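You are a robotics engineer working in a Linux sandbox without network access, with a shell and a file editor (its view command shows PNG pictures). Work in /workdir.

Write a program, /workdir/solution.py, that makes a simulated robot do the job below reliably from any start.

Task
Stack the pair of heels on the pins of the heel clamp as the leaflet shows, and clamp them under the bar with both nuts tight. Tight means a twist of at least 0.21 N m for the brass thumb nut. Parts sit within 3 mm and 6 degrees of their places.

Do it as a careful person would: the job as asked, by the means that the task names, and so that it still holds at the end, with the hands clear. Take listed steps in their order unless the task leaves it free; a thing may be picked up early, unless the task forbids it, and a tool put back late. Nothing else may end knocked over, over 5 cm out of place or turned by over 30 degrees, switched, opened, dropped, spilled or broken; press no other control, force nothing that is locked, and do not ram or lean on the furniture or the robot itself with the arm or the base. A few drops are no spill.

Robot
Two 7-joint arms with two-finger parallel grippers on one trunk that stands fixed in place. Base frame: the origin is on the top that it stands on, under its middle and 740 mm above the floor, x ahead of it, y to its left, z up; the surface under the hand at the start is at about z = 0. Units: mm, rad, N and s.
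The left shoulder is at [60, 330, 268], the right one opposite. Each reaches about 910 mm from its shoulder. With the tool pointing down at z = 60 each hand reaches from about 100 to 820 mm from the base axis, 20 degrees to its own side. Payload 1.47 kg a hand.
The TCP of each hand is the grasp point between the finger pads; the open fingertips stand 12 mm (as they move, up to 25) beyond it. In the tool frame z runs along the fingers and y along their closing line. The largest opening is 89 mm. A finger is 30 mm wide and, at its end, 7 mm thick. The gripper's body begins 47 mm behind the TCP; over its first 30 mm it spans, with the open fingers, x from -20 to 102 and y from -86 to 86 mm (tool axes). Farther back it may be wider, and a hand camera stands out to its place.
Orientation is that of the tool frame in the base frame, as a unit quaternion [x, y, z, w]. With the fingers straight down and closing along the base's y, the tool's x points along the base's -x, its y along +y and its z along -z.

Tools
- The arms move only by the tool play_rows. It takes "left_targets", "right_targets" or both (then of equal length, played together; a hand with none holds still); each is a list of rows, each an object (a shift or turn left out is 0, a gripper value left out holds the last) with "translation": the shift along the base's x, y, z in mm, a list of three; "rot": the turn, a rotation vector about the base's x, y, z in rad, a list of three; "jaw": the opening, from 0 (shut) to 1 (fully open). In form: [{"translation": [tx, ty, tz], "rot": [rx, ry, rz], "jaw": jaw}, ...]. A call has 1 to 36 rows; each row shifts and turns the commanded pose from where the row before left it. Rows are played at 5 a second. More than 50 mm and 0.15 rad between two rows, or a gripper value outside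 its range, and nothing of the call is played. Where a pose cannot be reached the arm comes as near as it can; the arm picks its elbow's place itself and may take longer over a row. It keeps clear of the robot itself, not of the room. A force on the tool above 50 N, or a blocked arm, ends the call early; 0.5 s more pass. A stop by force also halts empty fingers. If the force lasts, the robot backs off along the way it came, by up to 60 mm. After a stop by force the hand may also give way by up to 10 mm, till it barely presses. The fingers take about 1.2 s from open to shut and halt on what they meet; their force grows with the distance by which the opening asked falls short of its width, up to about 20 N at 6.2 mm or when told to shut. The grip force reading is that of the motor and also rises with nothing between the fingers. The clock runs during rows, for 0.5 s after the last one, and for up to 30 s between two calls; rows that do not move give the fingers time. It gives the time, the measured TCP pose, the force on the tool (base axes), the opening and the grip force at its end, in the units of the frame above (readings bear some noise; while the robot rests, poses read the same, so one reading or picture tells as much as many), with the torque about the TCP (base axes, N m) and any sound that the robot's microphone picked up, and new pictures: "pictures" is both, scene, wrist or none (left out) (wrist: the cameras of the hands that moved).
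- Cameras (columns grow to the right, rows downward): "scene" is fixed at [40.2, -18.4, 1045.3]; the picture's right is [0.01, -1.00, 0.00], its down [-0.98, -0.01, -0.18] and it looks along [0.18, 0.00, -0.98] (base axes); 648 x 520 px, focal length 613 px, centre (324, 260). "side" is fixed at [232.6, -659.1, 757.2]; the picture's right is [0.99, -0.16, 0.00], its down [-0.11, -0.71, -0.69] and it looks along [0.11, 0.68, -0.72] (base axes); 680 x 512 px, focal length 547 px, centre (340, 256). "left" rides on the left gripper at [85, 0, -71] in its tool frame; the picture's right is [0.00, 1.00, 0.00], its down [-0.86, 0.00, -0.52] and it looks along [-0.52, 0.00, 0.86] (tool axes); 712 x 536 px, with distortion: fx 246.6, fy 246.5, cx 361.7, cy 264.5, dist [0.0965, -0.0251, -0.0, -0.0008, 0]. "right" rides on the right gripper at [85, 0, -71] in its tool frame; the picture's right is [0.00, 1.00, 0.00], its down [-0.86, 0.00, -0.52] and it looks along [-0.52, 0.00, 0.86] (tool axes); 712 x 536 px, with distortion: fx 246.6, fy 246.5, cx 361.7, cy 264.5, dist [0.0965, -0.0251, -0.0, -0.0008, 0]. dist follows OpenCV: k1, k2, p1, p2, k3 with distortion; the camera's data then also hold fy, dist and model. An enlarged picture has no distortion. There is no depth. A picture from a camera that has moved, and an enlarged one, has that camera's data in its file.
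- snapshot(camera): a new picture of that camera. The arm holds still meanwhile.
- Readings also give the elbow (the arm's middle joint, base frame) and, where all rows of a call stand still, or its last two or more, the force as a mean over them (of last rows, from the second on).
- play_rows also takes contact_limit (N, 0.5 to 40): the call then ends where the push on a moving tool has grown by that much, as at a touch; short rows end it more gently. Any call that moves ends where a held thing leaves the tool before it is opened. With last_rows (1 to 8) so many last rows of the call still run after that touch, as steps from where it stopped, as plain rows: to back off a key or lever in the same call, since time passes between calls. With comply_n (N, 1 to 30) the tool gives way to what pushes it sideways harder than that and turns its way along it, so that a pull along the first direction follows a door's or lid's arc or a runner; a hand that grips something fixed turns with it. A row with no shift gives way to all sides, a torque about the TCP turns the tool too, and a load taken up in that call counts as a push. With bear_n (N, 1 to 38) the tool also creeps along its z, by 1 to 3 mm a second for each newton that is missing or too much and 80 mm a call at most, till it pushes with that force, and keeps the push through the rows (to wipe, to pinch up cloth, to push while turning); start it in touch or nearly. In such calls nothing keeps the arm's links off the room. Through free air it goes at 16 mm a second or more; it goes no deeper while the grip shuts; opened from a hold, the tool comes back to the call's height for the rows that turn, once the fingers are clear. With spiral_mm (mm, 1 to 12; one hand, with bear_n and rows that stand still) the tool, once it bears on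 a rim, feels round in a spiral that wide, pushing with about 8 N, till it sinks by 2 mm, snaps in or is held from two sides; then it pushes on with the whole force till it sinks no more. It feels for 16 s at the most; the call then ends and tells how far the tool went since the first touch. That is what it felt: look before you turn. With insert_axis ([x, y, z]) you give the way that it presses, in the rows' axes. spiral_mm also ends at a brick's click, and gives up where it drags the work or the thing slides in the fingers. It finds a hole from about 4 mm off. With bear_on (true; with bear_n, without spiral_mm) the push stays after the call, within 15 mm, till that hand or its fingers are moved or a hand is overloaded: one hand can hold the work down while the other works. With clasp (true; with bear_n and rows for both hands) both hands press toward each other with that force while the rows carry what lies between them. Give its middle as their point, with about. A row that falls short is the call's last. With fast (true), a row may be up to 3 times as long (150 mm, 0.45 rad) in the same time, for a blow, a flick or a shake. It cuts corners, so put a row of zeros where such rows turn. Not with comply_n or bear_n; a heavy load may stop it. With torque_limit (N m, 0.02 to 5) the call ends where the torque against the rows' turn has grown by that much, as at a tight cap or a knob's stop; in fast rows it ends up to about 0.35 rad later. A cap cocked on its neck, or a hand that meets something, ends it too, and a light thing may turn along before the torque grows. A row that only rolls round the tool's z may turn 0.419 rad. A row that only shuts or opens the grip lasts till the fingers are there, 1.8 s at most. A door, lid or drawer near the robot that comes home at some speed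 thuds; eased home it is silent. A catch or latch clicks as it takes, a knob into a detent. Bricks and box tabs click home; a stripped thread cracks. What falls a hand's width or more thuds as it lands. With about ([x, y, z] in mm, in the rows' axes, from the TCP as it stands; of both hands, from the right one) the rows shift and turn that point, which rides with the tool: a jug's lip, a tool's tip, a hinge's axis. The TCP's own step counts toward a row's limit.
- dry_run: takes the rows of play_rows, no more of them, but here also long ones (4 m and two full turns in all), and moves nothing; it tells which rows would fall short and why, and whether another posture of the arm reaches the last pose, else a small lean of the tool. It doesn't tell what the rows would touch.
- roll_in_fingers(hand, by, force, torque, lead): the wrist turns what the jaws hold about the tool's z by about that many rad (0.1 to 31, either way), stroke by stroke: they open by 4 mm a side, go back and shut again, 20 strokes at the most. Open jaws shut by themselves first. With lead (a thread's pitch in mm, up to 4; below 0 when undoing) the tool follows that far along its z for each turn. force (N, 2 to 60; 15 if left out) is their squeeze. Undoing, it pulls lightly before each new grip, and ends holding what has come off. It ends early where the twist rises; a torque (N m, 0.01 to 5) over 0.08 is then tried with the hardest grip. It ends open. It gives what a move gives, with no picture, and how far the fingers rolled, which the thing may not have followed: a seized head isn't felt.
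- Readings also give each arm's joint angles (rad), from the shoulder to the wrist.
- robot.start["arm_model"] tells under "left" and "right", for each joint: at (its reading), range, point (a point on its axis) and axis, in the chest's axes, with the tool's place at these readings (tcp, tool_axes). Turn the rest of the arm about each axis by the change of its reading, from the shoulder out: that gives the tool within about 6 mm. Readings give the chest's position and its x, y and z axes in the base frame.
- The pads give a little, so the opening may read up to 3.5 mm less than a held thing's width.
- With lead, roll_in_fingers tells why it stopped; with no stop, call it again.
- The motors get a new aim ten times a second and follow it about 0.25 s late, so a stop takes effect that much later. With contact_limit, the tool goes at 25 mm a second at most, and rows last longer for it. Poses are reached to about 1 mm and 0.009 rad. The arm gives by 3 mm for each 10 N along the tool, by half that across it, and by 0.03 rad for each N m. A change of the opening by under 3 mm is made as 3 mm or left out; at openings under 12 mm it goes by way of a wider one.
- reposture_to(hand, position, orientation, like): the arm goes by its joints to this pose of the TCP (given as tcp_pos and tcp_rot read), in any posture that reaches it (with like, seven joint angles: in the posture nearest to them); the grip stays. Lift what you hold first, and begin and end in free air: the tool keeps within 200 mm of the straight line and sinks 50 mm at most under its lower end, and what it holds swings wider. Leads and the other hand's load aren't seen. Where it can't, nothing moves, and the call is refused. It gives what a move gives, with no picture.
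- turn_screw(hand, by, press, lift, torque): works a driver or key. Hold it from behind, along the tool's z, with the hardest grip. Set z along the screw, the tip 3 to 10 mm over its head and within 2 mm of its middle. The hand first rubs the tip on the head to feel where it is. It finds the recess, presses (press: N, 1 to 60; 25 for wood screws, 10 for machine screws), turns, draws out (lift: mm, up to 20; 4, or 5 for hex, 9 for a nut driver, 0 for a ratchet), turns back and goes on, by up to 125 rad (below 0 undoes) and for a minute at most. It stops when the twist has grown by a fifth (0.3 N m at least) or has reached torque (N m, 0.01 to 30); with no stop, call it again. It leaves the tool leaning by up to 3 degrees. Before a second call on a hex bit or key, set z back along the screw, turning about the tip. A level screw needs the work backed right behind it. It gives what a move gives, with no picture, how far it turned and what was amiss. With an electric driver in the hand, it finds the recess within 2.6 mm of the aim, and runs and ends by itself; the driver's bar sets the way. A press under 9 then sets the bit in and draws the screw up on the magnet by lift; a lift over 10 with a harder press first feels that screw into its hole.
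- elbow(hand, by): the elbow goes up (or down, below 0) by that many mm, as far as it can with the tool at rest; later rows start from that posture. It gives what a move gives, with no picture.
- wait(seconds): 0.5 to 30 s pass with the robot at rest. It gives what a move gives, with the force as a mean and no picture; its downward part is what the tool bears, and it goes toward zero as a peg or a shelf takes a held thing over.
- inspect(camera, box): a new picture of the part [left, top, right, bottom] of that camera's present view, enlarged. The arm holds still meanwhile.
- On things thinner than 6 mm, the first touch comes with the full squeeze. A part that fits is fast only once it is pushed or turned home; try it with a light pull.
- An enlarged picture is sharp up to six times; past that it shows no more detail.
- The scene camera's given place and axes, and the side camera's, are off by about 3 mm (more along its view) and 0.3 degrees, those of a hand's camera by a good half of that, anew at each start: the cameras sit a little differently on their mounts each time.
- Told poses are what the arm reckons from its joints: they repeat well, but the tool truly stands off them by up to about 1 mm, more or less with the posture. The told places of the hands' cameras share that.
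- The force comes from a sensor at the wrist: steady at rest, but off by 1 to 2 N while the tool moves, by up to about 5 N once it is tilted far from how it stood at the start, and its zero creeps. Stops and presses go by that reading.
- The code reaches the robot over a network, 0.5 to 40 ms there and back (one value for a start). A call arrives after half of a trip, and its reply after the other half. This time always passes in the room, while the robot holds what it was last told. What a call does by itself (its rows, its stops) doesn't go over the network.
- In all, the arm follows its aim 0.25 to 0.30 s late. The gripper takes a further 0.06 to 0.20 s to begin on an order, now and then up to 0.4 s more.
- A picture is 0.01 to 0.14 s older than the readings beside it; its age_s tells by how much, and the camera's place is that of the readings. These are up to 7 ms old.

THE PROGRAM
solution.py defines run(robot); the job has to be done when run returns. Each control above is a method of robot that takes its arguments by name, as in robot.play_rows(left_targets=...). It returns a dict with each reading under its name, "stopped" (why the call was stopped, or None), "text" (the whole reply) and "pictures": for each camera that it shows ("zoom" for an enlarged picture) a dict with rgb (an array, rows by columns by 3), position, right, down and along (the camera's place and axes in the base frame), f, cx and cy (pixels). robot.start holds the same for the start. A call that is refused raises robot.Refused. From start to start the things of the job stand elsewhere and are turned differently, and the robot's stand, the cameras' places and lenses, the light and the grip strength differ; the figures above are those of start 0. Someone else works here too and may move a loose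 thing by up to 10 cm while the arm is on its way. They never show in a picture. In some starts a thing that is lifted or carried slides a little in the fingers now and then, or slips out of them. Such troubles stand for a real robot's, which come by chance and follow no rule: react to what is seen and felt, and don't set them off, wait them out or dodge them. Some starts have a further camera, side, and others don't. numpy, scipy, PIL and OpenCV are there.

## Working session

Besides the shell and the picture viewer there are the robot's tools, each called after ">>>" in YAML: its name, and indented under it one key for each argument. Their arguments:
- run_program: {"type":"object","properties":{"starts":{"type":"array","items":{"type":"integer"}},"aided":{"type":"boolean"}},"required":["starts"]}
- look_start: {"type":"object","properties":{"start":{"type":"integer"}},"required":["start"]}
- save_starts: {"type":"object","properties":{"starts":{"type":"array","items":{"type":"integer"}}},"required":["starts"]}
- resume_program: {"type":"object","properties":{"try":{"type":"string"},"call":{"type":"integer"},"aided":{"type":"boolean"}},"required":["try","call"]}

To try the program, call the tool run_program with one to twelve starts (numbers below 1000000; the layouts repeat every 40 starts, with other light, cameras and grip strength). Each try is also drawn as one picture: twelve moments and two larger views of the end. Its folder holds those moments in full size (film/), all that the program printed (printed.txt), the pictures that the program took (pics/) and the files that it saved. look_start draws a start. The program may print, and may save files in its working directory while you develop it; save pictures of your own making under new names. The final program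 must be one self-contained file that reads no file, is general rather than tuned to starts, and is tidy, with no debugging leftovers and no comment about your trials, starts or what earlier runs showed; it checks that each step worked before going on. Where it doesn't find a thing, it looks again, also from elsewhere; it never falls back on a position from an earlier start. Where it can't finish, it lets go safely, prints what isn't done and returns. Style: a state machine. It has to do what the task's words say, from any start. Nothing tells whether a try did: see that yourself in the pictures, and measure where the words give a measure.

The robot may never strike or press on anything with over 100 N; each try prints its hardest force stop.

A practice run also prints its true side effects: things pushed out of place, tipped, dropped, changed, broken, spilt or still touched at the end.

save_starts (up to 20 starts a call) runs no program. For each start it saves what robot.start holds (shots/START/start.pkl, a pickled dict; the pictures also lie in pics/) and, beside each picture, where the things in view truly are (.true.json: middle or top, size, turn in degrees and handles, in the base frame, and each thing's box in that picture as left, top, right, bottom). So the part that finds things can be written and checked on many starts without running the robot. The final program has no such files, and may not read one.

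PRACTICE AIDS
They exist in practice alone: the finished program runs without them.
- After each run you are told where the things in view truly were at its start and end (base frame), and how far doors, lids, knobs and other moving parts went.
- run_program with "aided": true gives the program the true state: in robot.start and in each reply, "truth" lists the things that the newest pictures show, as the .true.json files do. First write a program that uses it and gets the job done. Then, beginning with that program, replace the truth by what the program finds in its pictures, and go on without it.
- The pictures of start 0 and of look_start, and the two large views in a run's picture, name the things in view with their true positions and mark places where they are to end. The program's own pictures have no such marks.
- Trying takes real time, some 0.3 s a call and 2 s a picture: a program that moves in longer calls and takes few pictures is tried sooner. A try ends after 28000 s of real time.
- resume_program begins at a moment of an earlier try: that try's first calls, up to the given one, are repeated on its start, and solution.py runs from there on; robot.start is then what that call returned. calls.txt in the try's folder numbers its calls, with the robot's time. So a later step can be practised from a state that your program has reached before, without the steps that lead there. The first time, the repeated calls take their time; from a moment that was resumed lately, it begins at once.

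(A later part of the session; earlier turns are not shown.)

```bash
cd /workdir; cat src/f_arms.py src/g_find.py src/h_grips.py
```

```text
# --------------------------------------------------------------------------- the robot

class Setback(Exception):
    """A step did not go as it should have."""


# Upper arm upright, forearm raised, and the shoulder's bulge turned to the back.
PARKED = np.array([1.2, 0.0, -1.25, 1.3, 0.0, 2.35, 0.0])


def pointing_down(position, heading=0.0, lean=0.0):
    """A tool pose with the camera toward a heading, leaning about the fingers' closing line."""
    return pose(position, rotation(UP * heading) @ np.diag([1.0, -1.0, -1.0]) @ rotation((0, lean, 0)))


class Arms:
    """The robot's controls and cameras in terms of poses."""

    def __init__(self, robot):
        self.robot = robot
        self.readings = dict(robot.start)
        self.room = Room()
        self.room.take_in(np.vstack(arm_capsules("left", self.joints("left"))), 60.0)
        self.loads = {}         # by hand: the kind of part that it holds, and that part's pose in the tool frame
        self.aims = {hand: self.tool(hand) for hand in HANDS}
        self.lenses = {camera: View(picture, inverse(self.mount(camera)) @ camera_pose(picture))
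                       for camera, picture in robot.start["pictures"].items()}      # each in the frame of its mount

    def call(self, control, **arguments):
        try:
            reply = getattr(self.robot, control)(**arguments)
        except self.robot.Refused as refusal:
            raise Setback(f"{control} was refused: {refusal}") from refusal
        self.readings.update(reply)
        return reply

    def tool(self, hand):
        return pose(self.readings[hand + "_tcp_pos"], Rotation.from_quat(self.readings[hand + "_tcp_rot"]).as_matrix())

    def mount(self, camera):
        return self.tool(camera) if camera in HANDS else np.eye(4)

    def joints(self, hand):
        return np.array(self.readings[hand + "_joint angles"], float)

    def opening(self, hand):
        return float(self.readings[hand + "_opening"])

    def force(self, hand):
        return np.array(self.readings[hand + "_wrist_force"], float)

    def rows(self, hand, poses, opening=None):
        rows = [{"translation": (two[:3, 3] - one[:3, 3]).tolist(), "rot": rotation_vector(two @ inverse(one)).tolist()}
                for one, two in zip([self.aims[hand]] + poses, poses)]
        return rows if opening is None else [dict(row, jaw=float(np.clip(opening / FULL_OPENING, 0, 1))) for row in rows]

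    def reaches(self, hand, poses):
        """Whether the robot itself finds that it can run straight through poses."""
        return "short" not in self.call("dry_run", **{hand + "_targets": self.rows(hand, poses)})["text"]

    def play(self, hand, poses, opening=None, **limits):
        """Run the tool through poses, one a row.  Gives why it stopped early, or None."""
        for first in range(0, len(poses), 36):
            batch = poses[first:first + 36]
            stopped = self.call("play_rows", **{hand + "_targets": self.rows(hand, batch, opening)}, **limits)["stopped"]
            strayed = apart(self.tool(hand), batch[-1])[0] > 5
            self.aims[hand] = self.tool(hand) if stopped or strayed else batch[-1]
            if stopped or strayed:
                return stopped or "out of reach"
        return None

    def move(self, hand, target, step=25.0, opening=None):
        """Go straight through free air."""
        stopped = self.play(hand, between(self.aims[hand], target, step, 0.12), opening)
        if stopped:
            raise Setback(f"the {hand} hand did not get where it should ({stopped})")

    def feel(self, hand, target, limit=5.0, step=2.5):
        """Go straight and slowly till a touch.  Gives how far from the target the hand has ended."""
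        self.play(hand, between(self.aims[hand], target, step, 0.03), contact_limit=limit)
        return apart(self.tool(hand), target)[0]

    def grip(self, hand, opening):
        self.play(hand, [self.aims[hand]], opening)

    def load_points(self, hand):
        return self.loads[hand][0].points(self.loads[hand][1]) if hand in self.loads else np.zeros((0, 3))

    def load_solids(self):
        return [solid for hand, (kind, held) in self.loads.items()
                for solid in kind.shape.placed_solids(self.tool(hand) @ held)]

    def planner(self, hand, other_joints=PARKED):
        return Planner(hand, self.room, other_joints, self.load_points(hand))

    def can_move(self, hand, target):
        """Whether the arm can take the tool straight to a pose, clear of the robot and the room."""
        planner, joints = self.planner(hand, self.joints(OTHER[hand])), self.joints(hand)[None]
        for step in between(self.aims[hand], target):
            joints, reached = follow(hand, joints, step)
            if not (reached & in_range(joints) & (planner.clearance(joints) >= LEAST_GAP))[0]:
                return False
        return self.reaches(hand, [target])

    def is_parked(self, hand):
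        return np.abs(self.joints(hand) - PARKED).max() < 0.3

    def rise(self, hand):
        """Lift the hand and its load straight up to the height at which they may travel."""
        points = np.vstack([finger_points(self.opening(hand)), self.load_points(hand)])
        lacking = TRAVEL_HEIGHT + 10 - apply(self.tool(hand), points)[:, 2].min()
        if lacking > 5:
            self.move(hand, shifted(self.aims[hand], UP * lacking), 12.0)

    def travel(self, hand, goal):
        """Take an arm to a posture by a clear route."""
        self.rise(hand)
        planner = self.planner(hand, self.joints(OTHER[hand]))
        route = planner.route(self.joints(hand), goal)
        if route is None:
            raise Setback(f"there is no clear way for the {hand} arm")
        for posture in route:
            for leg in planner.legs(self.joints(hand), posture):
                self.swing(hand, leg)

    def swing(self, hand, goal, halvings=3):
        """Go straight in joint space; a way that the robot refuses is tried in halves."""
        tool = tool_pose(hand, goal)
        try:
            reply = self.call("reposture_to", hand=hand, position=tool[:3, 3].tolist(), like=goal.tolist(),
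                              orientation=Rotation.from_matrix(tool[:3, :3]).as_quat().tolist())
        except Setback:
            if not halvings:
                self.room.refused[hand].append(goal)
                raise
            self.swing(hand, (self.joints(hand) + goal) / 2, halvings - 1)
            self.swing(hand, goal, halvings - 1)
            return
        self.aims[hand] = self.tool(hand)
        if reply["stopped"] or apart(self.tool(hand), tool)[0] > 8:
            raise Setback(f"the {hand} arm was stopped on its way ({reply['stopped']})")

    def park(self, hand):
        if not self.is_parked(hand):
            self.travel(hand, PARKED)

    def go(self, hand, posture):
        """Send one arm to work, with the other out of its way."""
        self.park(OTHER[hand])
        self.travel(hand, posture)

    def viewed(self, camera, picture):
        """A picture just taken, with the robot and the room as what may hide things in it."""
        a, b, radii = [TRUNK_A[:-1]], [TRUNK_B[:-1]], [TRUNK_R[:-1]]
        for hand in HANDS:
            kept = CAPSULE_LINK < (5 if hand == camera else 8)
            for column, values in zip((a, b, radii), (*arm_capsules(hand, self.joints(hand)), CAPSULE_R)):
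                column.append(values[kept])
        mount, solids = self.mount(camera), list(self.room.solids)
        if camera in HANDS:
            solids += [solid.placed(mount) for solid in finger_solids(self.opening(camera))]
        capsules = [np.concatenate(column) for column in (a, b, radii)]
        return View(picture, mount @ self.lenses[camera].frame, solids, capsules)

    def look(self, camera, points):
        """An enlarged picture of some points."""
        lens = self.lenses[camera]
        places = np.clip(lens.project(apply(inverse(self.mount(camera)), points)), 0, lens.size)
        low, high = places.min(0), places.max(0)
        size = lens.size * np.clip(((high - low + 10) / lens.size).max(), 1 / 6, 1)
        corner = np.clip((low + high - size) / 2, 0, lens.size - size)
        box = [int(value) for value in (*corner, *(corner + size))]
        return self.viewed(camera, self.call("inspect", camera=camera, box=box)["pictures"]["zoom"])

    def calibrate(self, hand):
        """Find how a hand's camera sits on its mount, from where it sees the open fingertips."""
        if self.opening(hand) < FULL_OPENING - 1:
            self.grip(hand, FULL_OPENING)
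        tool = self.tool(hand)
        view = self.look(hand, apply(tool, FINGERTIPS.edges[:, 0] * 1.15))
        view.solids = []
        found = fit(FINGERTIPS, tool, view, (2.5, 2.5, 2.5, 0.002, 0.002, 0.003), 5.0)
        if found.support > 0.7:
            self.lenses[hand].frame[:3, 3] -= apply(inverse(tool), found.frame[:3, 3])
        return found.support > 0.7


# --------------------------------------------------------------------------- finding things

@dataclass(eq=False)
class Sighting:
    kind: Kind
    frame: np.ndarray
    score: float
    failed_grips: list = field(default_factory=list)

    @property
    def middle(self):
        return apply(self.frame, self.kind.middle)

    def solids(self):
        return self.kind.shape.placed_solids(self.frame)


def tint_share(view, kind, frame, solids=()):
    """The share of a thing's face that has its kind's colour."""
    points = kind.middle + (kind.high - kind.low) * 0.28 * np.random.default_rng(0).uniform(-1, 1, (40, 3))
    points = apply(frame, points)
    shown = view.shows(points, solids)
    return kind.tint(view.colours(points[None, shown])).mean() if shown.sum() >= 10 else 0.0


def sightings_near(view, kind, centre, radius, solids=(), height=0.0):
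    """The things of a kind that a picture seems to show about a place, the likeliest first."""
    found = []
    cell = max(kind.cell, view.pixel_size(np.r_[centre[:2], 0]))
    guesses = search(view, kind.shape, [shifted(rest, UP * height) for rest in kind.rests], centre, radius, cell, kind.tint)
    spread = (6, 6, 5 if kind in PARTS else 1.5, kind.lean, kind.lean, 0.2)
    for score, guess in guesses[:4]:
        if score < 0.55 * guesses[0][0] or (kind in PARTS and tint_share(view, kind, guess, solids) < 0.4):
            continue
        result = fit(kind.shape, guess, view, spread, 2.5 * cell, solids)
        found.append(Sighting(kind, result.frame, result.support * min(1.0, 0.35 + result.seen)))
    return distinct(found)


def distinct(sightings):
    """The sightings by their scores, without those that a better one accounts for."""
    kept = []
    for one in sorted(sightings, key=lambda sighting: -sighting.score):
        if all(norm((one.middle - two.middle)[:2]) > min(one.kind.radius, two.kind.radius) for two in kept):
            kept.append(one)
    return kept


def sightings_in(view, kind, low, high, solids=(), heights=(0.0,)):
    """The things of a kind that a picture seems to show in a part of the bench."""
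    radius = 75.0 if kind.radius < 50 else 150.0
    counts = np.ceil((np.array(high) - low) / (2 * radius)).astype(int)
    tiles = itertools.product(*(a + (np.arange(n) + 0.5) * (b - a) / n for a, b, n in zip(low, high, counts)))
    return distinct([one for tile, height in itertools.product(tiles, heights)
                     for one in sightings_near(view, kind, np.array(tile), radius, solids, height)])


# --------------------------------------------------------------------------- grips

TIP_GAP = 1.5           # the fingertips stay this far above what a part lies on
RELEASE = 8.0           # the fingers open by this much to let go
MOST_TILT = 0.45        # a part that leans more has to be set upright first
HOVER = 100.0           # from this far off a part is examined
NUT_GRIP_WIDTH = 2 * WHEEL_RADIUS * np.cos(np.pi / 12)
WHEEL_MIDDLE = np.array([0.0, 0.0, (HUB_HEIGHT + NUT_HEIGHT) / 2])
BODY_POINTS = np.vstack([box_points((-36, -55, -120), (36, 55, -46)), box_points((-70, -20, -118), (-60, 20, -78)),
                         box_points((70, -22, -95), (110, 22, -60))])


@dataclass
class Grip:
    held: np.ndarray    # the part's pose in the tool frame
    width: float
    cost: float

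    def tool(self, frame):
        """The tool's pose with the part at a pose."""
        return frame @ inverse(self.held)


def grip_at(middle, heading, lean, slide, width, cost, up=UP, floor=0.0):
    """A grip about a point of a part, as deep as it may be without going below a floor along up."""
    tool = pointing_down(middle, heading, lean) @ pose((slide, 0, 0))
    height = (apply(tool, finger_points(width)) @ up).min() - floor
    return Grip(inverse(tool @ pose((0, 0, (TIP_GAP - height) / (tool[:3, 2] @ up)))), width, cost)


def upright_grips(kind, floor=0.0, steep=False):
    """The grips on a part that lies the right way up, the best first; steep ones serve only to move it aside."""
    if kind is NUT:
        lines = [(WHEEL_MIDDLE, heading, NUT_GRIP_WIDTH, 0.0) for heading in (np.arange(12) + 0.5) * np.pi / 6]
        stances = ((0.2, 0, 1.2), (0.35, 2, 2.2), (0.5, 4, 3.5))
    elif kind is BAR:
        offsets = ((8, 0.0), (25, 1.5), (-15, 2.0)) + steep * ((55, 3.0), (-55, 3.0), (80, 4.0), (-80, 4.0), (105, 5.0), (-105, 5.0))
        lines = [((side * offset, 0, BAR_HEIGHT / 2), heading, BAR_WIDTH, cost)
                 for heading, side in ((0, 1), (np.pi, -1)) for offset, cost in offsets]
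        stances = ((0.17, 0, 1.5), (0.35, 0, 3.0))
    else:
        length, width = (kind.high - kind.low)[1::-1]
        lines = [((0, kind.middle[1], LAYER / 2), heading, length, 0.0) for heading in (0, np.pi)]
        lines += [((0, -2, LAYER / 2), heading, width, 0.7) for heading in (np.pi / 2, -np.pi / 2)]
        stances = ((0, 7, 0.9), (0.17, 5, 1.5), (0.35, 7, 3.0), (0.5, 9, 4.5)) + steep * ((0.65, 10, 5.0), (0.8, 10, 6.0))
    stances = [(0, 0, 0.0)] + [(way * lean, way * slide, cost) for way in (1, -1) for lean, slide, cost in stances]
    grips = [grip_at(middle, heading, lean, slide, width, cost + more, floor=floor)
             for middle, heading, width, cost in lines for lean, slide, more in stances]
    return sorted(grips, key=lambda grip: grip.cost)


def righting_grips(frame):
    """The grips on a nut that has fallen over: across its wheel, with the closing line level."""
    up, tilt = frame[2, :3], tilt_of(frame)
    heading = np.arctan2(up[1], up[0])
    floor = (NUT.shape.corners() @ up).min()
    return [grip_at(WHEEL_MIDDLE, heading + turn, -way * (tilt - share), 0, NUT_GRIP_WIDTH, 2 * share, up, floor)
            for share in (0.0, 0.25, 0.5, 0.75) if share < tilt for turn, way in ((0, 1), (np.pi, -1))]


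def hand_is_clear(tool, openings, solids):
    """Whether the gripper has room at a pose, at each opening and on its last stretch there."""
    fingers = np.vstack([finger_points(opening) for opening in openings])
    fingers = apply(tool, np.vstack([fingers, fingers - 12 * UP]))
    body = apply(tool, BODY_POINTS)
    return (fingers[:, 2].min() > -0.5 and body[:, 2].min() > 15
            and all(solid.gap(fingers, 2.5).min() > -0.5 and solid.gap(body).min() > 8 for solid in solids))


def carrying_pose(kind, grip, tool):
    """The pose straight above a tool pose at which the hand and its part clear everything on the bench."""
    points = apply(tool, np.vstack([finger_points(grip.width), kind.points(grip.held)]))
    return shifted(tool, UP * max(TRAVEL_HEIGHT + 12 - points[:, 2].min(), 20.0))


def departure(kind, grip, tool):
    """The poses by which a hand leaves with a part: up off what it lies on, then back along the fingers."""
    lifted = shifted(tool, UP * 10)
    return [lifted, lifted @ pose(UP * (carrying_pose(kind, grip, tool) - lifted)[2, 3] / tool[2, 2])]


def levelled(frame, about):
    """A frame turned upright by the shortest way."""
    return turned(frame, unit(np.cross(frame[:3, 2], UP)) * tilt_of(frame), about)


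def resting_goals(part, grip, spots):
    """Costs and poses for setting a part down upright, or nearly so, on one of some spots (cost, place, turn)."""
    goals = []
    level = grip.tool(levelled(part.frame, part.middle))
    lean = np.arccos(np.clip(-level[2, 2], -1, 1))
    for (cost, spot, turn), tilt in itertools.product(spots, (0.0, 0.2, 0.4, 0.55)):
        if tilt == 0 or (tilt < lean and part.kind is NUT):
            tool = turned(level, unit(np.cross(UP, level[:3, 2])) * tilt, part.middle)
            tool = turned(tool, UP * turn, part.middle)
            frame = tool @ grip.held
            lowest = min(part.kind.shape.corners(frame)[:, 2].min(), apply(tool, finger_points(grip.width))[:, 2].min() - 1)
            goals.append((cost + 6 * tilt, shifted(frame, spot - np.r_[apply(frame, part.kind.middle)[:2], lowest])))
    return sorted(goals, key=lambda goal: goal[0])


@dataclass
class Placing:
    """How a hand brings a part that it holds down to a goal."""
    goal: np.ndarray
    run: Run
    cost: float


def plan_placing(room, hand, kind, grip, goals, solids, near, budget=np.inf):
    """The cheapest way to one of some goals (pairs of a cost and a pose of the part), or None."""
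    planner, best = Planner(hand, room, PARKED, kind.points(grip.held)), None
    for cost, goal in goals:
        tool = grip.tool(goal)
        if cost + 0.4 < budget and hand_is_clear(tool, (grip.width, grip.width + RELEASE), solids):
            run = planner.run([carrying_pose(kind, grip, tool), tool], near)
            if run is not None and cost + run.cost < budget:
                best, budget = Placing(goal, run, cost + run.cost), min(cost + run.cost, cost + 1.2)
    return best


@dataclass
class Plan:
    """How a hand takes up a part so that it can bring it to a goal."""
    hand: str
    grip: Grip
    opening: float
    run: Run
    cost: float


def plan_transfer(arms, part, grips, goals, solids):
    """The cheapest plan that takes a part by one of some grips to one of goals(grip), or None."""
    best = None
    for grip, hand in itertools.product(sorted(grips, key=lambda grip: grip.cost), HANDS):
        cost = grip.cost + (0.0 if arms.is_parked(OTHER[hand]) else 0.6)
        budget = np.inf if best is None else best.cost
        if cost + 0.9 > budget or any(by == hand and is_near(grip.held, held, 2.0, 0.08) for by, held in part.failed_grips):
            continue
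        tool = grip.tool(part.frame)
        margin = next((gap for gap in (14, 10, 7) if hand_is_clear(tool, (grip.width, grip.width + gap), solids)), None)
        if margin is None:
            continue
        run = Planner(hand, arms.room, PARKED).run([tool @ pose(-HOVER * UP), tool, *departure(part.kind, grip, tool)],
                                                   None if arms.is_parked(hand) else arms.joints(hand))
        if run is None:
            continue
        cost += run.cost + (14 - margin) / 6
        placing = plan_placing(arms.room, hand, part.kind, grip, goals(grip), solids, run.last, budget - cost)
        if placing is not None:
            best = Plan(hand, grip, grip.width + margin, run, cost + placing.cost)
    return best


@dataclass
class Stroke:
    """How a hand turns a nut: clockwise from a heading through an angle, leaning as its grip does."""
    hand: str
    grip: Grip
    yaw: float
    angle: float
    cost: float


def plan_strokes(room, seat):
    """The best stroke of each hand for a nut on its way down to a seat, the best first."""
    step, count = np.pi / 12, 18
    strokes = []
    for hand in HANDS:
        planner, best = Planner(hand, room, PARKED), None
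        for grip in upright_grips(NUT, floor=1.5):
            if abs(wrap(np.arctan2(*inverse(grip.held)[1::-1, 0]) - step)) > 0.1:
                continue
            if best is not None and best.cost < grip.cost + 1.5:
                break
            for yaw in np.arange(12) * 2 * step:
                tools = [grip.tool(flat_pose(*seat[:3, 3], yaw - k * step)) for k in range(count + 1)]
                costs, _, gaps = planner.runs([shifted(tools[0], UP * 60), shifted(tools[0], UP * 30)] + tools)
                for cost, row in zip(costs, gaps[:, 2:]):
                    reach = int((row >= LEAST_GAP + 2).sum()) - 1
                    if reach >= 2:
                        total = (grip.cost + cost + crowding(row[:reach + 1]) + 16 / np.maximum(np.arange(reach + 1), 0.1))
                        if best is None or total.min() < best.cost:
                            best = Stroke(hand, grip, yaw, total.argmin() * step, total.min())
        strokes += [best] if best else []
    return sorted(strokes, key=lambda stroke: stroke.cost)
```

```bash
cd /workdir; cat src/i_bench.py; cat src/z_run.py; cat dev/rec.py dev/resume.py dev/st.py dev/sf.py dev/sub.py
```

```text
# --------------------------------------------------------------------------- the bench

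LEAST_SUPPORT = 0.62
STATIONS = tuple(flat_pose(side * STATION_X, 0, PLATE_TOP) for side in (1, -1))

# The leaflet's steps in their order: what goes on, and its seats in the clamp's frame.
STEPS = (*((kind, [shifted(station, UP * LAYER * layer) for station in STATIONS])
           for layer, kind in enumerate(HEELS)),
         (BAR, [flat_pose(0, 0, POST_TOP)]),
         (NUT, [flat_pose(side * STUD_X, 0, POST_TOP + BAR_HEIGHT) for side in (1, -1)]))


def surroundings(kind, frame, margin):
    return apply(frame, box_points(kind.low - margin * np.array([1, 1, 0.3]), kind.high + margin * np.array([1, 1, 0.3])))


def turned_like(kind, frame, model):
    """Of the poses in which a thing looks the same, the one that is turned most like a model."""
    period = {BAR: np.pi, NUT: np.pi / 6}.get(kind, 2 * np.pi)
    turn = yaw_of(inverse(frame) @ model)
    return frame @ flat_pose(0, 0, 0, turn - wrap(turn, period))


def best_fit(kind, guesses, view, spread, solids, axes=np.eye(3), enough=0.9):
    """The best of the fits from some guesses; a fit that is borne out well enough ends the search."""
    best = Fit(guesses[0])
    for guess in guesses:
        found = fit(kind.shape, guess, view, spread, 5.0, solids, axes)
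        found = fit(kind.shape, found.frame, view, spread, 2.0, solids, axes)
        best = max(best, found, key=lambda one: one.support)
        if best.support > enough:
            break
    return best


def measured(thing, view, solids):
    """A fit of a thing that lies about where it was sighted, level or propped up on something."""
    kind, frame, middle = thing.kind, thing.frame, thing.middle
    if kind not in PARTS:
        return best_fit(kind, [frame], view, (8, 8, 1.5, 0.004, 0.004, 0.05), solids)
    if kind is NUT:
        rests = [shifted(rest, UP * (middle[2] - 15)) for rest in kind.rests]
        guesses = [guess for _, guess in search(view, kind.shape, rests, middle, 14, 0.8, None, 8)[:8]]
    else:
        tilts = [side * 0.1 * frame[:3, 1] for side in (1, -1)] if kind is BAR else np.c_[circle(0.22, count=6), np.zeros(6)]
        guesses = [turned(levelled(frame, middle), tilt, middle) for tilt in (np.zeros(3), *tilts)]
    return best_fit(kind, [frame] + guesses, view, (6, 6, 6, 0.15, 0.15, 0.15), solids)


class Bench:
    """What is known to lie on the bench and to sit on the clamp."""

    def __init__(self, arms):
        self.arms = arms
        self.things = []
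        self.mounted = []       # (kind, seat) of each part on the clamp
        self.middle = -130.0    # the y of the work place, in front of the leaflet

    def sighted(self, *kinds):
        return [thing for thing in self.things if thing.kind in kinds]

    @property
    def clamp(self):
        return self.sighted(CLAMP)[0]

    def missing(self, kind):
        return kind.count - len(self.sighted(kind)) - sum(mounted is kind for mounted, _ in self.mounted)

    def next_step(self):
        """The first kind of part that still has open seats, and those seats."""
        for kind, seats in STEPS:
            seats = [seat for seat in seats if not any(seat is taken for _, taken in self.mounted)]
            if seats:
                return kind, seats
        return None, []

    def assembly(self):
        """The clamp's shape with what is mounted on it."""
        shape = Shape().add(CLAMP.shape, np.eye(4), 1.0)
        for kind, seat in self.mounted:
            shape.add(kind.shape, seat, 0.0 if kind is NUT else 0.4)
        return shape

    def solids(self, *left_out):
        solids = []
        for thing in self.things:
            if thing not in left_out:
                solids += self.assembly().placed_solids(thing.frame) if thing.kind is CLAMP else thing.solids()
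        return solids

    def screens(self, *left_out):
        """The solids that may hide something."""
        return self.solids(*left_out, *self.sighted(*BOARDS)) + self.arms.load_solids()

    def model(self, kind):
        """A kind of thing as it looks by now."""
        return replace(CLAMP, shape=self.assembly()) if kind is CLAMP else kind

    def is_new(self, one):
        """Whether a sighting is not just a known thing, or a mark on the clamp, seen as something else."""
        if one.kind not in PARTS:
            return all(norm(one.middle - two.middle) > 100 for two in self.sighted(CLAMP, *BOARDS))
        solids = [solid for part in self.sighted(*PARTS) for solid in part.solids()]
        for clamp in self.sighted(CLAMP):
            solids += [solid for kind, seat in self.mounted for solid in kind.shape.placed_solids(clamp.frame @ seat)]
            if one.kind is WIDE and any(apart(one.frame, clamp.frame @ station)[0] < 15 for station in STATIONS):
                return False
        return all(solid.gap(one.middle) > 0 for solid in solids)

    def measure(self, camera, thing):
        """Bring a thing's pose up to date from a close picture.  Gives whether the picture bears it out."""
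        view = self.arms.look(camera, surroundings(thing.kind, thing.frame, 15))
        screens = self.screens(thing)
        found = measured(replace(thing, kind=self.model(thing.kind)), view, screens)
        if found.support < LEAST_SUPPORT or found.seen < 0.4:
            return False
        if thing.kind in HEELS and tint_share(view, thing.kind, found.frame, screens) < 0.4:
            return False
        thing.frame, thing.score = turned_like(thing.kind, found.frame, thing.frame), found.support
        return True

    def scan(self, camera, low, high, kinds=(CLAMP, *BOARDS, *PARTS), heights=(0.0,)):
        """Look over a part of the bench for missing things, and then closely at each that seems to be there."""
        view = self.arms.look(camera, box_points((*low, 0), (*high, 0)))
        for kind in filter(self.missing, kinds):
            least = 0.55 if kind in BOARDS else 0.42
            for one in sightings_in(view, self.model(kind), low, high, self.screens(), heights)[:kind.count + 2]:
                one.kind = kind
                if self.missing(kind) and one.score > least and self.is_new(one):
                    if self.measure(camera, one) and self.is_new(one):
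                        self.things.append(one)
        self.arms.room.take_in(np.array([thing.middle for thing in self.things] + [np.zeros(3)]), 200.0)

    def overlook(self, place, height, headings):
        """Bring a hand's camera over a place, from the first heading that allows it.  Gives that hand, or None."""
        arms = self.arms
        hands = list(arms.loads) or HANDS
        for back, heading in itertools.product((0, 70, 140), headings):
            tool = pointing_down((*place + back * np.array([np.cos(heading), np.sin(heading)]), height), heading)
            runs = {hand: arms.planner(hand).run([tool], arms.joints(hand)) for hand in hands}
            costs = {hand: run.cost + 0.5 * arms.is_parked(hand) for hand, run in runs.items() if run}
            if costs:
                hand = min(costs, key=costs.get)
                arms.go(hand, runs[hand].first)
                return hand
        return None

    def survey(self, offsets=(-290, 0, 290), x=320.0, headings=(0.0, 0.6, -0.6)):
        """Bring a camera over one stretch of the bench after another; yields the camera and the stretch."""
        for y in self.middle + np.array(offsets):
            hand = self.overlook(np.array([x, y]), 300.0, headings)
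            if hand is not None:
                yield hand, (x - 270, y - 200), (x + 180, y + 200)

    def outlooks(self, place):
        """Like survey: first about a place, if one is given, and then over all the bench from other sides."""
        if place is not None:
            for turn in (0.0, 1.3, -1.3):
                hand = self.overlook(place, 230.0, turn + np.array([0.0, 0.5, -0.5]))
                if hand is not None:
                    yield hand, place - 150, place + 150
        yield from self.survey((150, -150, -450, 400), 260.0)
        for hand in HANDS:
            if hand not in self.arms.loads:
                self.arms.park(hand)
        for camera, y, x in itertools.product(sorted(set(self.arms.lenses) - set(HANDS)), (-300, 0, 300, -600), (350, 50)):
            yield camera, (x - 150, self.middle + y - 150), (x + 150, self.middle + y + 150)
        yield from self.survey((-290, 0, 290), 300.0, (1.2, -1.2, 0.6, -0.6))

    def locate_clamp(self, camera):
        """Bring the clamp's pose up to date from a close picture.  Gives whether the picture bears it out."""
        view = self.arms.look(camera, surroundings(CLAMP, self.clamp.frame, 5))
        found = fit(self.assembly(), self.clamp.frame, view, (3, 3, 1.5, 0.003, 0.003, 0.02), 3.0,
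                    self.screens(self.clamp))
        if found.support < LEAST_SUPPORT or found.seen < 0.4:
            return False
        self.clamp.frame = found.frame
        return True

    def free_spots(self, part):
        """Costs, places and turns at which a part has room about it, on the bench or on a board."""
        spots = np.array(list(itertools.product(np.arange(180, 400, 20.0), self.middle + np.arange(-380, 381, 20.0), [4.0])))
        from_robot = np.min([norm(spots[:, :2] - (60, y)) for y in (-330, 0, 330)], 0)
        outline = (part.kind.points(levelled(part.frame, part.middle)) - part.middle) * (1, 1, 0)
        solids, chosen = self.solids(part, *self.sighted(*BOARDS)) + self.arms.room.solids, []
        for turn in (0, 0.8, -0.8, 1.6, -1.6, np.pi):
            points = spots[:, None] + outline @ rotation(UP * turn).T
            room = np.min([solid.gap(points + UP * height).min(1) for solid in solids for height in (0, 8)], 0)
            places = spots * (1, 1, 0)
            for board in self.sighted(*BOARDS):
                gaps = (np.abs(apply(inverse(board.frame), points)) - board.kind.high)[..., :2].max(2)
                on_board = gaps.max(1) < 0
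                room = np.minimum(room, np.where(on_board, 99, gaps.min(1)))
                places[on_board, 2] = LAYER
            costs = (norm(spots - part.middle) / 400 + abs(turn) / 4 + np.maximum(240 - from_robot, 0) / 30
                     + np.maximum(40 - room, 0) / 20 + 99 * (room < 18))
            for _ in range(3):
                best = costs.argmin()
                if costs[best] < 99:
                    chosen.append((costs[best], places[best], turn))
                costs = costs + 99 * (norm(spots - spots[best]) < 70)
        return chosen


def run(robot):
    Job(robot).run()


import pickle as _pk, time as _tm, traceback as _tb
np.set_printoptions(precision=2,suppress=True,linewidth=170)
_LOG=open('log.txt','w')
def P(*a): print(*a,file=_LOG,flush=True)
def show(f): return np.r_[f[:3,3],np.degrees(yaw_of(f)),np.degrees(tilt_of(f))]
_N=[0];_C=[0]
_viewed=Arms.viewed
def _rec(self,camera,picture):
    v=_viewed(self,camera,picture);_N[0]+=1;v.n=_N[0]
    pic=dict(picture);pic['rgb']=cv2.imencode('.png',pic['rgb'])[1]
    _pk.dump(dict(camera=camera,pic=pic,frame=v.frame,solids=[(s.outline,s.bottom,s.top,s.frame) for s in v.solids],capsules=v.capsules,tool=self.tool(camera) if camera in HANDS else None,opening=self.opening(camera) if camera in HANDS else None),open(f'v{v.n:03d}.pkl','wb'))
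    return v
Arms.viewed=_rec
_call=Arms.call
def _lcall(self,control,**a):
    try: r=_call(self,control,**a)
    except Setback as e:
        P('   refused',e);raise
    if control!='dry_run':_C[0]+=1
    if control=='inspect':return r
    h=a.get('hand') or ('left' if 'left_targets' in a else 'right')
    if control=='dry_run':
        if 'short' in r['text']:P('   dry',r['text'][:200])
        return r
    rows=a.get(h+'_targets');R=self.readings
    extra={k:(round(v,3) if isinstance(v,float) else v) for k,v in a.items() if k not in('left_targets','right_targets','hand','position','like','orientation')}
    d=''
    if rows: d=f"n{len(rows)} d{np.sum([x.get('translation',[0,0,0]) for x in rows],0)} r{np.degrees(np.sum([x.get('rot',[0,0,0]) for x in rows],0)).round(1)}"+(f" jaw{rows[-1]['jaw']*89:.0f}" if 'jaw' in rows[-1] else '')
    snd=[l for l in r['text'].split('\n') if not l.startswith(('left_','right_','chest','time_s','truth')) and 'joints allow' not in l]
    P(f"   c{_C[0]} t{R['time_s']} {control[:4]} {h[0]} {d} {extra or ''} -> {R[h+'_tcp_pos']} F{R[h+'_wrist_force']} T{R[h+'_torque']} o{R[h+'_opening']} g{R[h+'_finger_force']}",' | '.join(snd)[:330])
    return r
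Arms.call=_lcall
_FITS=[]
def _wrapfit(name):
    f=globals()[name]
    def g(kind,guesses,view,*a,**k):
        r=f(kind,guesses,view,*a,**k);views=[view];P(f'   fit {kind.name} v{[v.n for v in views]} {show(r.frame)} sup{r.support:.2f} seen{r.seen:.2f} moved{r.frame[:3,3]-guesses[0][:3,3]} {np.degrees(apart(r.frame,guesses[0])[1]):.1f}')
        _FITS.append((kind.name,[v.n for v in views],guesses[0],r.frame,r.support));_pk.dump(_FITS,open('fits.pkl','wb'))
        return r
    globals()[name]=g
_wrapfit('best_fit')
_fit=fit
def fit(shape,guess,view,*a,**k):
    r=_fit(shape,guess,view,*a,**k);views=[view]
    if not any(shape is K.shape for K in (CLAMP,*BOARDS,*PARTS)):
        P(f'   fit {"fingers" if shape is FINGERTIPS else "assembly"} v{[v.n for v in views]} {show(r.frame)} sup{r.support:.2f} seen{r.seen:.2f} moved{r.frame[:3,3]-guess[:3,3]} {np.degrees(apart(r.frame,guess)[1]):.2f}')
        _FITS.append(('fingers' if shape is FINGERTIPS else 'assembly',[v.n for v in views],guess,r.frame,r.support))
    return r
_NAMED={'kind:'+k.name+str(i):k for i,k in enumerate((CLAMP,*BOARDS,*PARTS))}
_NAMED.update({f'seat{i}{j}':s for i,(k,ss) in enumerate(STEPS) for j,s in enumerate(ss)})
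_CLASSES={k:v for k,v in globals().items() if isinstance(v,type) and v.__module__==__name__}
class _Pk(_pk.Pickler):
    def persistent_id(s,o):
        if o is s.robot:return 'robot'
        if isinstance(o,type):return 'class:'+o.__name__ if _CLASSES.get(o.__name__) is o else None
        return next((k for k,v in _NAMED.items() if v is o),None)
class _Un(_pk.Unpickler):
    def persistent_load(s,k): return s.robot if k=='robot' else _CLASSES[k[6:]] if k.startswith('class:') else _NAMED[k]
def _save(job,name):
    for v in job.arms.lenses.values(): v.levels=None
    job.arms.readings.pop('pictures',None)
    with open(f's{_C[0]:04d}_{name}.pkl','wb') as f:
        p=_Pk(f);p.robot=job.arms.robot;p.dump((job,_C[0]))
def restore(robot,data):
    import io,base64
    u=_Un(io.BytesIO(base64.b64decode(data)));u.robot=robot;job,_C[0]=u.load()
    job.arms.room.__dict__.setdefault('refused',{h:[] for h in HANDS})
    job.arms.loads={h:v for h,v in job.arms.loads.items() if v is not None}
    for c,l in list(job.arms.lenses.items()):
        if isinstance(l,tuple):
            v,m=l;v.frame=inverse(m)@pose(v.__dict__.pop('eye'),v.axes.T);v.frame[:3,3]+=job.arms.camera_shifts.get(c,0);job.arms.lenses[c]=v
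    return job
STATE_NAMES='prepare survey search choose examine grasp carry align insert check set_down engage run_down tighten inspect_work recover finish give_up'.split()
def _wrapstate(name):
    f=getattr(Job,name)
    def g(self,*a):
        t=_tm.process_time();p=self.part
        P(f"== {name} c{_C[0]} t{self.arms.readings['time_s']} cpu{t:.0f}",p and p.kind.name,(f'{self.plan.hand} grip{self.plan.grip.cost:.1f} cost{self.plan.cost:.1f}{" ASIDE"*self.aside}' if name=='examine' else ''))
        try:_save(self,name)
        except Exception as e:P('save failed',e)
        try:return f(self,*a)
        except Setback as e:
            P('!! Setback',e);raise
    g.__name__=name;setattr(Job,name,g)
for _n in STATE_NAMES:
    if hasattr(Job,_n):_wrapstate(_n)
# usage: resume.py RUN CALL [script]  -> builds solution.py that restores the Job saved at that call
import sys,glob,base64,subprocess
run,call=sys.argv[1],int(sys.argv[2])
f=sorted(glob.glob(f'/workdir/runs/{run}/s{call:04d}_*.pkl'),key=lambda p:__import__('os').path.getmtime(p))[-1];state=f.split(f's{call:04d}_')[1][:-4]
body=open(sys.argv[3]).read() if len(sys.argv)>3 else f"def main(job): job.run(job.{state})\n"
open('/tmp/res.py','w').write(f"\n\n{body}\n\ndef run(robot):\n    job=restore(robot,{base64.b64encode(open(f,'rb').read())!r})\n    main(job)\n")
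subprocess.run(['/workdir/build.sh','dev/rec.py','/tmp/res.py']);
t=[l for l in open(f'/workdir/runs/{run}/log.txt') if l.startswith(f'== {state} c{call} ')][-1].split()[3][1:]
print(f,state,'calls at that time:',[l.strip() for l in open(f'/workdir/runs/{run}/calls.txt') if l.split()[1]==t])
from vis import *
import core,io
_NAMED={'kind:'+k.name+str(i):k for i,k in enumerate((CLAMP,*BOARDS,*PARTS))}
_NAMED.update({f'seat{i}{j}':s for i,(k,ss) in enumerate(STEPS) for j,s in enumerate(ss)})
class _Un(pickle.Unpickler):
    def persistent_load(s,k): return None if k=='robot' else getattr(core,k[6:]) if k.startswith('class:') else _NAMED[k]
def state(run,call,name='*'):
    f=sorted(glob.glob(f'/workdir/runs/{run}/s{call:04d}_{name}.pkl'))[0]
    return _Un(open(f,'rb')).load()[0]
from vis import *
# usage: sf.py run cols n1 n2 ...   draws the logged fit on each view
run=sys.argv[1];F=load(f'runs/{run}/fits.pkl');K={k.name:k for k in (CLAMP,*PARTS)};K['assembly']=CLAMP;ims=[]
for n in sys.argv[3:]:
    v=getview(f'runs/{run}/v{int(n):03d}.pkl');im=v.rgb[:,:,::-1].copy()
    for name,ns,g,f,s in F:
        if ns[-1]==int(n) and name in K and not n.startswith('0'): draw(v,K[name].shape,f,im)
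    cv2.putText(im,n,(5,25),0,.9,(255,255,0),2);ims.append(im)
c=int(sys.argv[2]);w=min(712,1800//c);mont(ims,'view/a.png',c,w,w*3//4)
def sub(path, old, new):
    s=open(path).read(); assert s.count(old)==1,(path,old,s.count(old)); open(path,'w').write(s.replace(old,new))
```

```bash
cd /workdir; cat src/j_job.py
```

```text
# --------------------------------------------------------------------------- the job

READY = 38.0            # from this far off a part is seen a last time before it is gripped
NEAR = 5.0              # from this far over the pins or studs a held part is lined up
MOST_SETBACKS = 10      # on the way to one seat


class Impasse(Exception):
    """The job cannot be finished."""


def entry_height(kind):
    """The height over the clamp's foot at which a part meets the pins or studs."""
    return STUD_TOP if kind in (BAR, NUT) else PIN_TOP


class Job:
    """The state machine.  Each state is a method that gives the next state, or raises a Setback."""

    def __init__(self, robot):
        self.arms = Arms(robot)
        self.bench = Bench(self.arms)
        self.part = None        # the sighting of the part in work
        self.plan = None        # how it is taken up
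        self.grip = None        # how it is held; None while the hands are empty
        self.placing = None     # where it is bound for
        self.seat = None        # that place in the clamp's frame
        self.aside = False      # whether it is only to be moved to a handier place
        self.sought = None      # a missing kind of thing, and where to look first
        self.setbacks = 0

    @property
    def hand(self):
        return self.plan.hand

    def run(self, state=None):
        state = state or self.prepare
        while state is not None:
            try:
                state = state()
            except Setback as setback:
                print(f"Setback: {setback}.")
                self.setbacks += 1
                state = self.recover if self.setbacks <= MOST_SETBACKS else None
            except Impasse as impasse:
                print(f"Impasse: {impasse}.")
                return

    # ----- finding things

    def prepare(self):
        """Find the leaflet, so as to keep clear of it, and how the hands' cameras sit."""
        arms = self.arms
        leaflet = find_leaflet([arms.viewed(*shot) for shot in arms.robot.start["pictures"].items()])
        if leaflet is None:
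            arms.room.solids = [leaflet_solid(390.0, 0.0, 900.0)]
        else:
            arms.room.solids = [leaflet_solid(*leaflet[0])]
            self.bench.middle = leaflet[0][1]
        for hand in HANDS:
            arms.calibrate(hand)
        return self.survey

    def survey(self):
        for outlook in self.bench.survey():
            self.bench.scan(*outlook)
        return self.choose

    def lose(self, thing, place):
        """Forget where a thing was, and have it searched for about a place."""
        if thing in self.bench.things:
            self.bench.things.remove(thing)
        self.sought = thing.kind, place[:2]

    def search(self):
        (kind, place), self.sought = self.sought, None
        missing = self.bench.missing(kind)
        for count, outlook in enumerate(self.bench.outlooks(place)):
            self.bench.scan(*outlook, (kind,), (0.0, 22.0, 45.0) if count and kind is not CLAMP else (0.0,))
            if self.bench.missing(kind) < missing:
                return self.choose if self.grip is None else self.carry
        raise Impasse(f"a {kind.name} cannot be found")

    # ----- taking up a part

    def seat_goals(self):
        kind, seats = self.bench.next_step()
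        turns = {BAR: np.pi * np.arange(2), NUT: np.pi / 6 * np.arange(12)}.get(kind, [0.0])
        return [(0.0, self.bench.clamp.frame @ seat @ flat_pose(0, 0, 0, yaw)) for seat in seats for yaw in turns]

    def choose(self):
        """Decide which part goes on next, and how."""
        bench = self.bench
        kind, seats = bench.next_step()
        if kind is None:
            return None
        if bench.missing(CLAMP) or not bench.sighted(kind):
            self.sought = CLAMP if bench.missing(CLAMP) else kind, None
            return self.search
        parts = bench.sighted(kind)[::-1]
        for part, seat in itertools.product(parts, seats):
            if is_near(turned_like(kind, part.frame, bench.clamp.frame), bench.clamp.frame @ seat, 2.2, 0.07):
                bench.things.remove(part)
                bench.mounted.append((kind, seat))
                self.setbacks = 0
                return self.choose
        for self.aside, self.part in itertools.product((False, True), parts):
            self.plan = self.plan_aside() if self.aside else self.plan_mounting()
            if self.plan is not None:
                return self.examine
        raise Impasse(f"no hand can take up a {kind.name}")

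    def plan_mounting(self):
        part, goals = self.part, self.seat_goals()
        if tilt_of(part.frame) > MOST_TILT:
            return None
        return plan_transfer(self.arms, part, upright_grips(part.kind), lambda grip: goals, self.bench.solids(part))

    def plan_aside(self):
        part, spots = self.part, self.bench.free_spots(self.part)
        fallen = part.kind is NUT and tilt_of(part.frame) > MOST_TILT
        grips = righting_grips(part.frame) if fallen else upright_grips(part.kind, steep=True)
        return plan_transfer(self.arms, part, grips, lambda grip: resting_goals(part, grip, spots), self.bench.solids(part))

    def examine(self):
        """Come up to the part, and see on the way that it still lies as planned."""
        arms, part, plan = self.arms, self.part, self.plan
        planned = part.frame
        arms.go(plan.hand, plan.run.first)
        arms.grip(plan.hand, plan.opening)
        for distance in (HOVER, READY):
            if distance < HOVER:
                arms.move(plan.hand, plan.grip.tool(part.frame) @ pose(-distance * UP))
            if not self.bench.measure(plan.hand, part):
                self.lose(part, part.middle)
                raise Setback(f"the {part.kind.name} is not where it was")
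            if not is_near(part.frame, planned, 6.0, 0.1):
                part.failed_grips.clear()
                raise Setback(f"the {part.kind.name} does not lie as it seemed to")
        return self.grasp

    def holds(self):
        return -6 < self.arms.opening(self.hand) - self.grip.width < 4

    def grasp(self):
        arms, part, hand, grip = self.arms, self.part, self.hand, self.plan.grip
        tool = grip.tool(part.frame)
        leaving = departure(part.kind, grip, tool)
        part.failed_grips.append((hand, grip.held))
        if not arms.reaches(hand, [tool] + leaving):
            raise Setback(f"the {hand} hand does not reach the {part.kind.name}")
        arms.move(hand, tool @ pose((4 - READY) * UP))
        if arms.feel(hand, tool, 5.0, 3.0) > 2.5:
            raise Setback(f"something is in the fingers' way at the {part.kind.name}")
        arms.grip(hand, 0.0)
        self.grip = grip
        if not self.holds():
            self.grip = None
            arms.grip(hand, self.plan.opening)
            raise Setback(f"the fingers missed the {part.kind.name}")
        self.bench.things.remove(part)
        arms.loads[hand] = part.kind, grip.held
        for target in leaving:
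            arms.move(hand, target, 12.0)
        return self.carry

    # ----- carrying and mounting it

    def carry(self):
        """Take the part over an open seat, or over a free spot where that cannot be."""
        arms, bench, part = self.arms, self.bench, self.part
        if not self.holds():
            raise Setback(f"the {part.kind.name} has slipped out of the fingers")
        for self.aside in (self.aside, True):
            goals = resting_goals(part, self.grip, bench.free_spots(part)) if self.aside else self.seat_goals()
            self.placing = plan_placing(arms.room, self.hand, part.kind, self.grip, goals, bench.solids(), arms.joints(self.hand))
            if self.placing is not None:
                arms.go(self.hand, self.placing.run.first)
                return self.set_down if self.aside else self.align
        raise Impasse(f"there is no place for the {part.kind.name}")

    def see_load(self):
        """Find how the part sits in the fingers.  Gives whether the picture bears that out."""
        arms, kind, grip = self.arms, self.part.kind, self.grip
        if not self.holds():
            raise Setback(f"the {kind.name} has slipped out of the fingers")
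        tool = arms.tool(self.hand)
        view = arms.look(self.hand, surroundings(kind, tool @ grip.held, 10))
        pivot = pose(UP * (tip_depth(grip.width) - 3))
        guesses = [tool @ pivot @ pose((x, 0, 0), rotation((0, turn, 0))) @ inverse(pivot) @ grip.held
                   for turn in (0, 0.25, -0.25) for x in (0, 7, -7)]
        model = kind.squeezed(grip.held[1, :3], arms.opening(self.hand) / grip.width) if kind is TIP else kind
        found = best_fit(model, guesses, view, (5, 0.7, 4, 0.05, 0.15, 0.05), (), tool[:3, :3], 0.8)
        if found.support > LEAST_SUPPORT:
            self.grip = Grip(inverse(tool) @ found.frame, grip.width, grip.cost)
            arms.loads[self.hand] = kind, self.grip.held
        self.part.frame = tool @ self.grip.held
        return found.support > LEAST_SUPPORT

    def let_go(self):
        """Open the fingers, and leave the part as a loose one where it is now."""
        arms, part = self.arms, self.part
        part.frame = arms.tool(self.hand) @ self.grip.held
        arms.grip(self.hand, self.grip.width + RELEASE)
        self.grip, arms.loads = None, {}
        part.failed_grips.clear()
        self.bench.things.append(part)
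        arms.rise(self.hand)

    def set_down(self):
        arms, hand, planned = self.arms, self.hand, self.grip
        self.see_load()
        if not is_near(self.grip.held, planned.held, 3.0, 0.1):
            return self.carry
        tool = planned.tool(self.placing.goal)
        arms.feel(hand, shifted(tool, UP * 20), 6.0, 5.0)
        if arms.feel(hand, shifted(tool, -UP), 4.0) > 7:
            raise Setback(f"something is in the way of the {self.part.kind.name}")
        self.let_go()
        self.part.frame = levelled(self.part.frame, self.part.middle)
        self.setbacks += 1
        return self.check

    def seated_tool(self, height=0.0):
        """The tool's pose with the part over its seat."""
        seat = turned_like(self.part.kind, self.bench.clamp.frame @ self.seat, self.placing.goal)
        return self.grip.tool(shifted(seat, UP * height))

    def see_clamp(self):
        """Find the clamp exactly; where the load hides it, from either side."""
        arms, bench, hand = self.arms, self.bench, self.hand
        if bench.locate_clamp(hand):
            return
        start = arms.aims[hand]
        sides = [shifted(start, bench.clamp.frame[:3, 1] * way) for way in (50, -50)]
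        for side in sorted(sides, key=lambda side: -side[0, 3]):
            if arms.can_move(hand, side):
                arms.move(hand, side)
                found = bench.locate_clamp(hand)
                arms.move(hand, start)
                if found:
                    return
        self.lose(bench.clamp, bench.clamp.middle)
        raise Setback("the clamp is not where it was")

    def align(self):
        """Line the part up just over the pins or studs, by pictures of both."""
        arms, bench, kind, hand = self.arms, self.bench, self.part.kind, self.hand
        self.seat = min(bench.next_step()[1], key=lambda seat: apart(bench.clamp.frame @ seat, self.placing.goal)[0])
        for attempt in range(5):
            if not self.see_load():
                self.aside = True
                raise Setback(f"the {kind.name} cannot be made out in the fingers")
            if attempt == 0:
                self.see_clamp()
            else:
                bench.locate_clamp(hand)
            target, end = self.seated_tool(entry_height(kind) - self.seat[2, 3] + NEAR), self.seated_tool()
            if not hand_is_clear(end, (self.grip.width,), bench.solids()) or not arms.reaches(hand, [target, end]):
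                self.aside = True
                raise Setback(f"the {kind.name} cannot be put on as it is held")
            if is_near(arms.tool(hand), target, 2.0, 0.02):
                return self.insert
            if not is_near(shifted(arms.tool(hand), UP * (target - arms.tool(hand))[2, 3]), target, 5.0, 0.05):
                arms.move(hand, carrying_pose(kind, self.grip, end), 15.0)
            arms.move(hand, target, 15.0)
        raise Setback(f"the {kind.name} does not line up")

    def insert(self):
        arms, kind, hand = self.arms, self.part.kind, self.hand
        arms.move(hand, self.seated_tool(entry_height(kind) - self.seat[2, 3] + 3))
        arms.feel(hand, self.seated_tool(-1.5), 9.0, 1.5)
        if (arms.tool(hand) - self.seated_tool())[2, 3] > 1.8:
            raise Setback(f"the {kind.name} did not go down to its seat")
        self.let_go()
        return self.check

    def check(self):
        """See where the part has come to lie."""
        if not self.bench.measure(self.hand, self.part):
            self.lose(self.part, self.part.middle)
            raise Setback(f"the {self.part.kind.name} is not where it was let go")
        return self.choose

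    # ----- when things go wrong

    def recover(self):
        """Get the hands clear of the work, and go on from what they hold."""
        arms = self.arms
        if self.grip is not None and not self.holds():
            self.grip, arms.loads = None, {}
            self.lose(self.part, arms.tool(self.hand)[:3, 3])
            arms.rise(self.hand)
            arms.grip(self.hand, FULL_OPENING)
        for hand in HANDS:
            arms.rise(hand)
        if self.sought is not None:
            return self.search
        return self.choose if self.grip is None else self.carry
```

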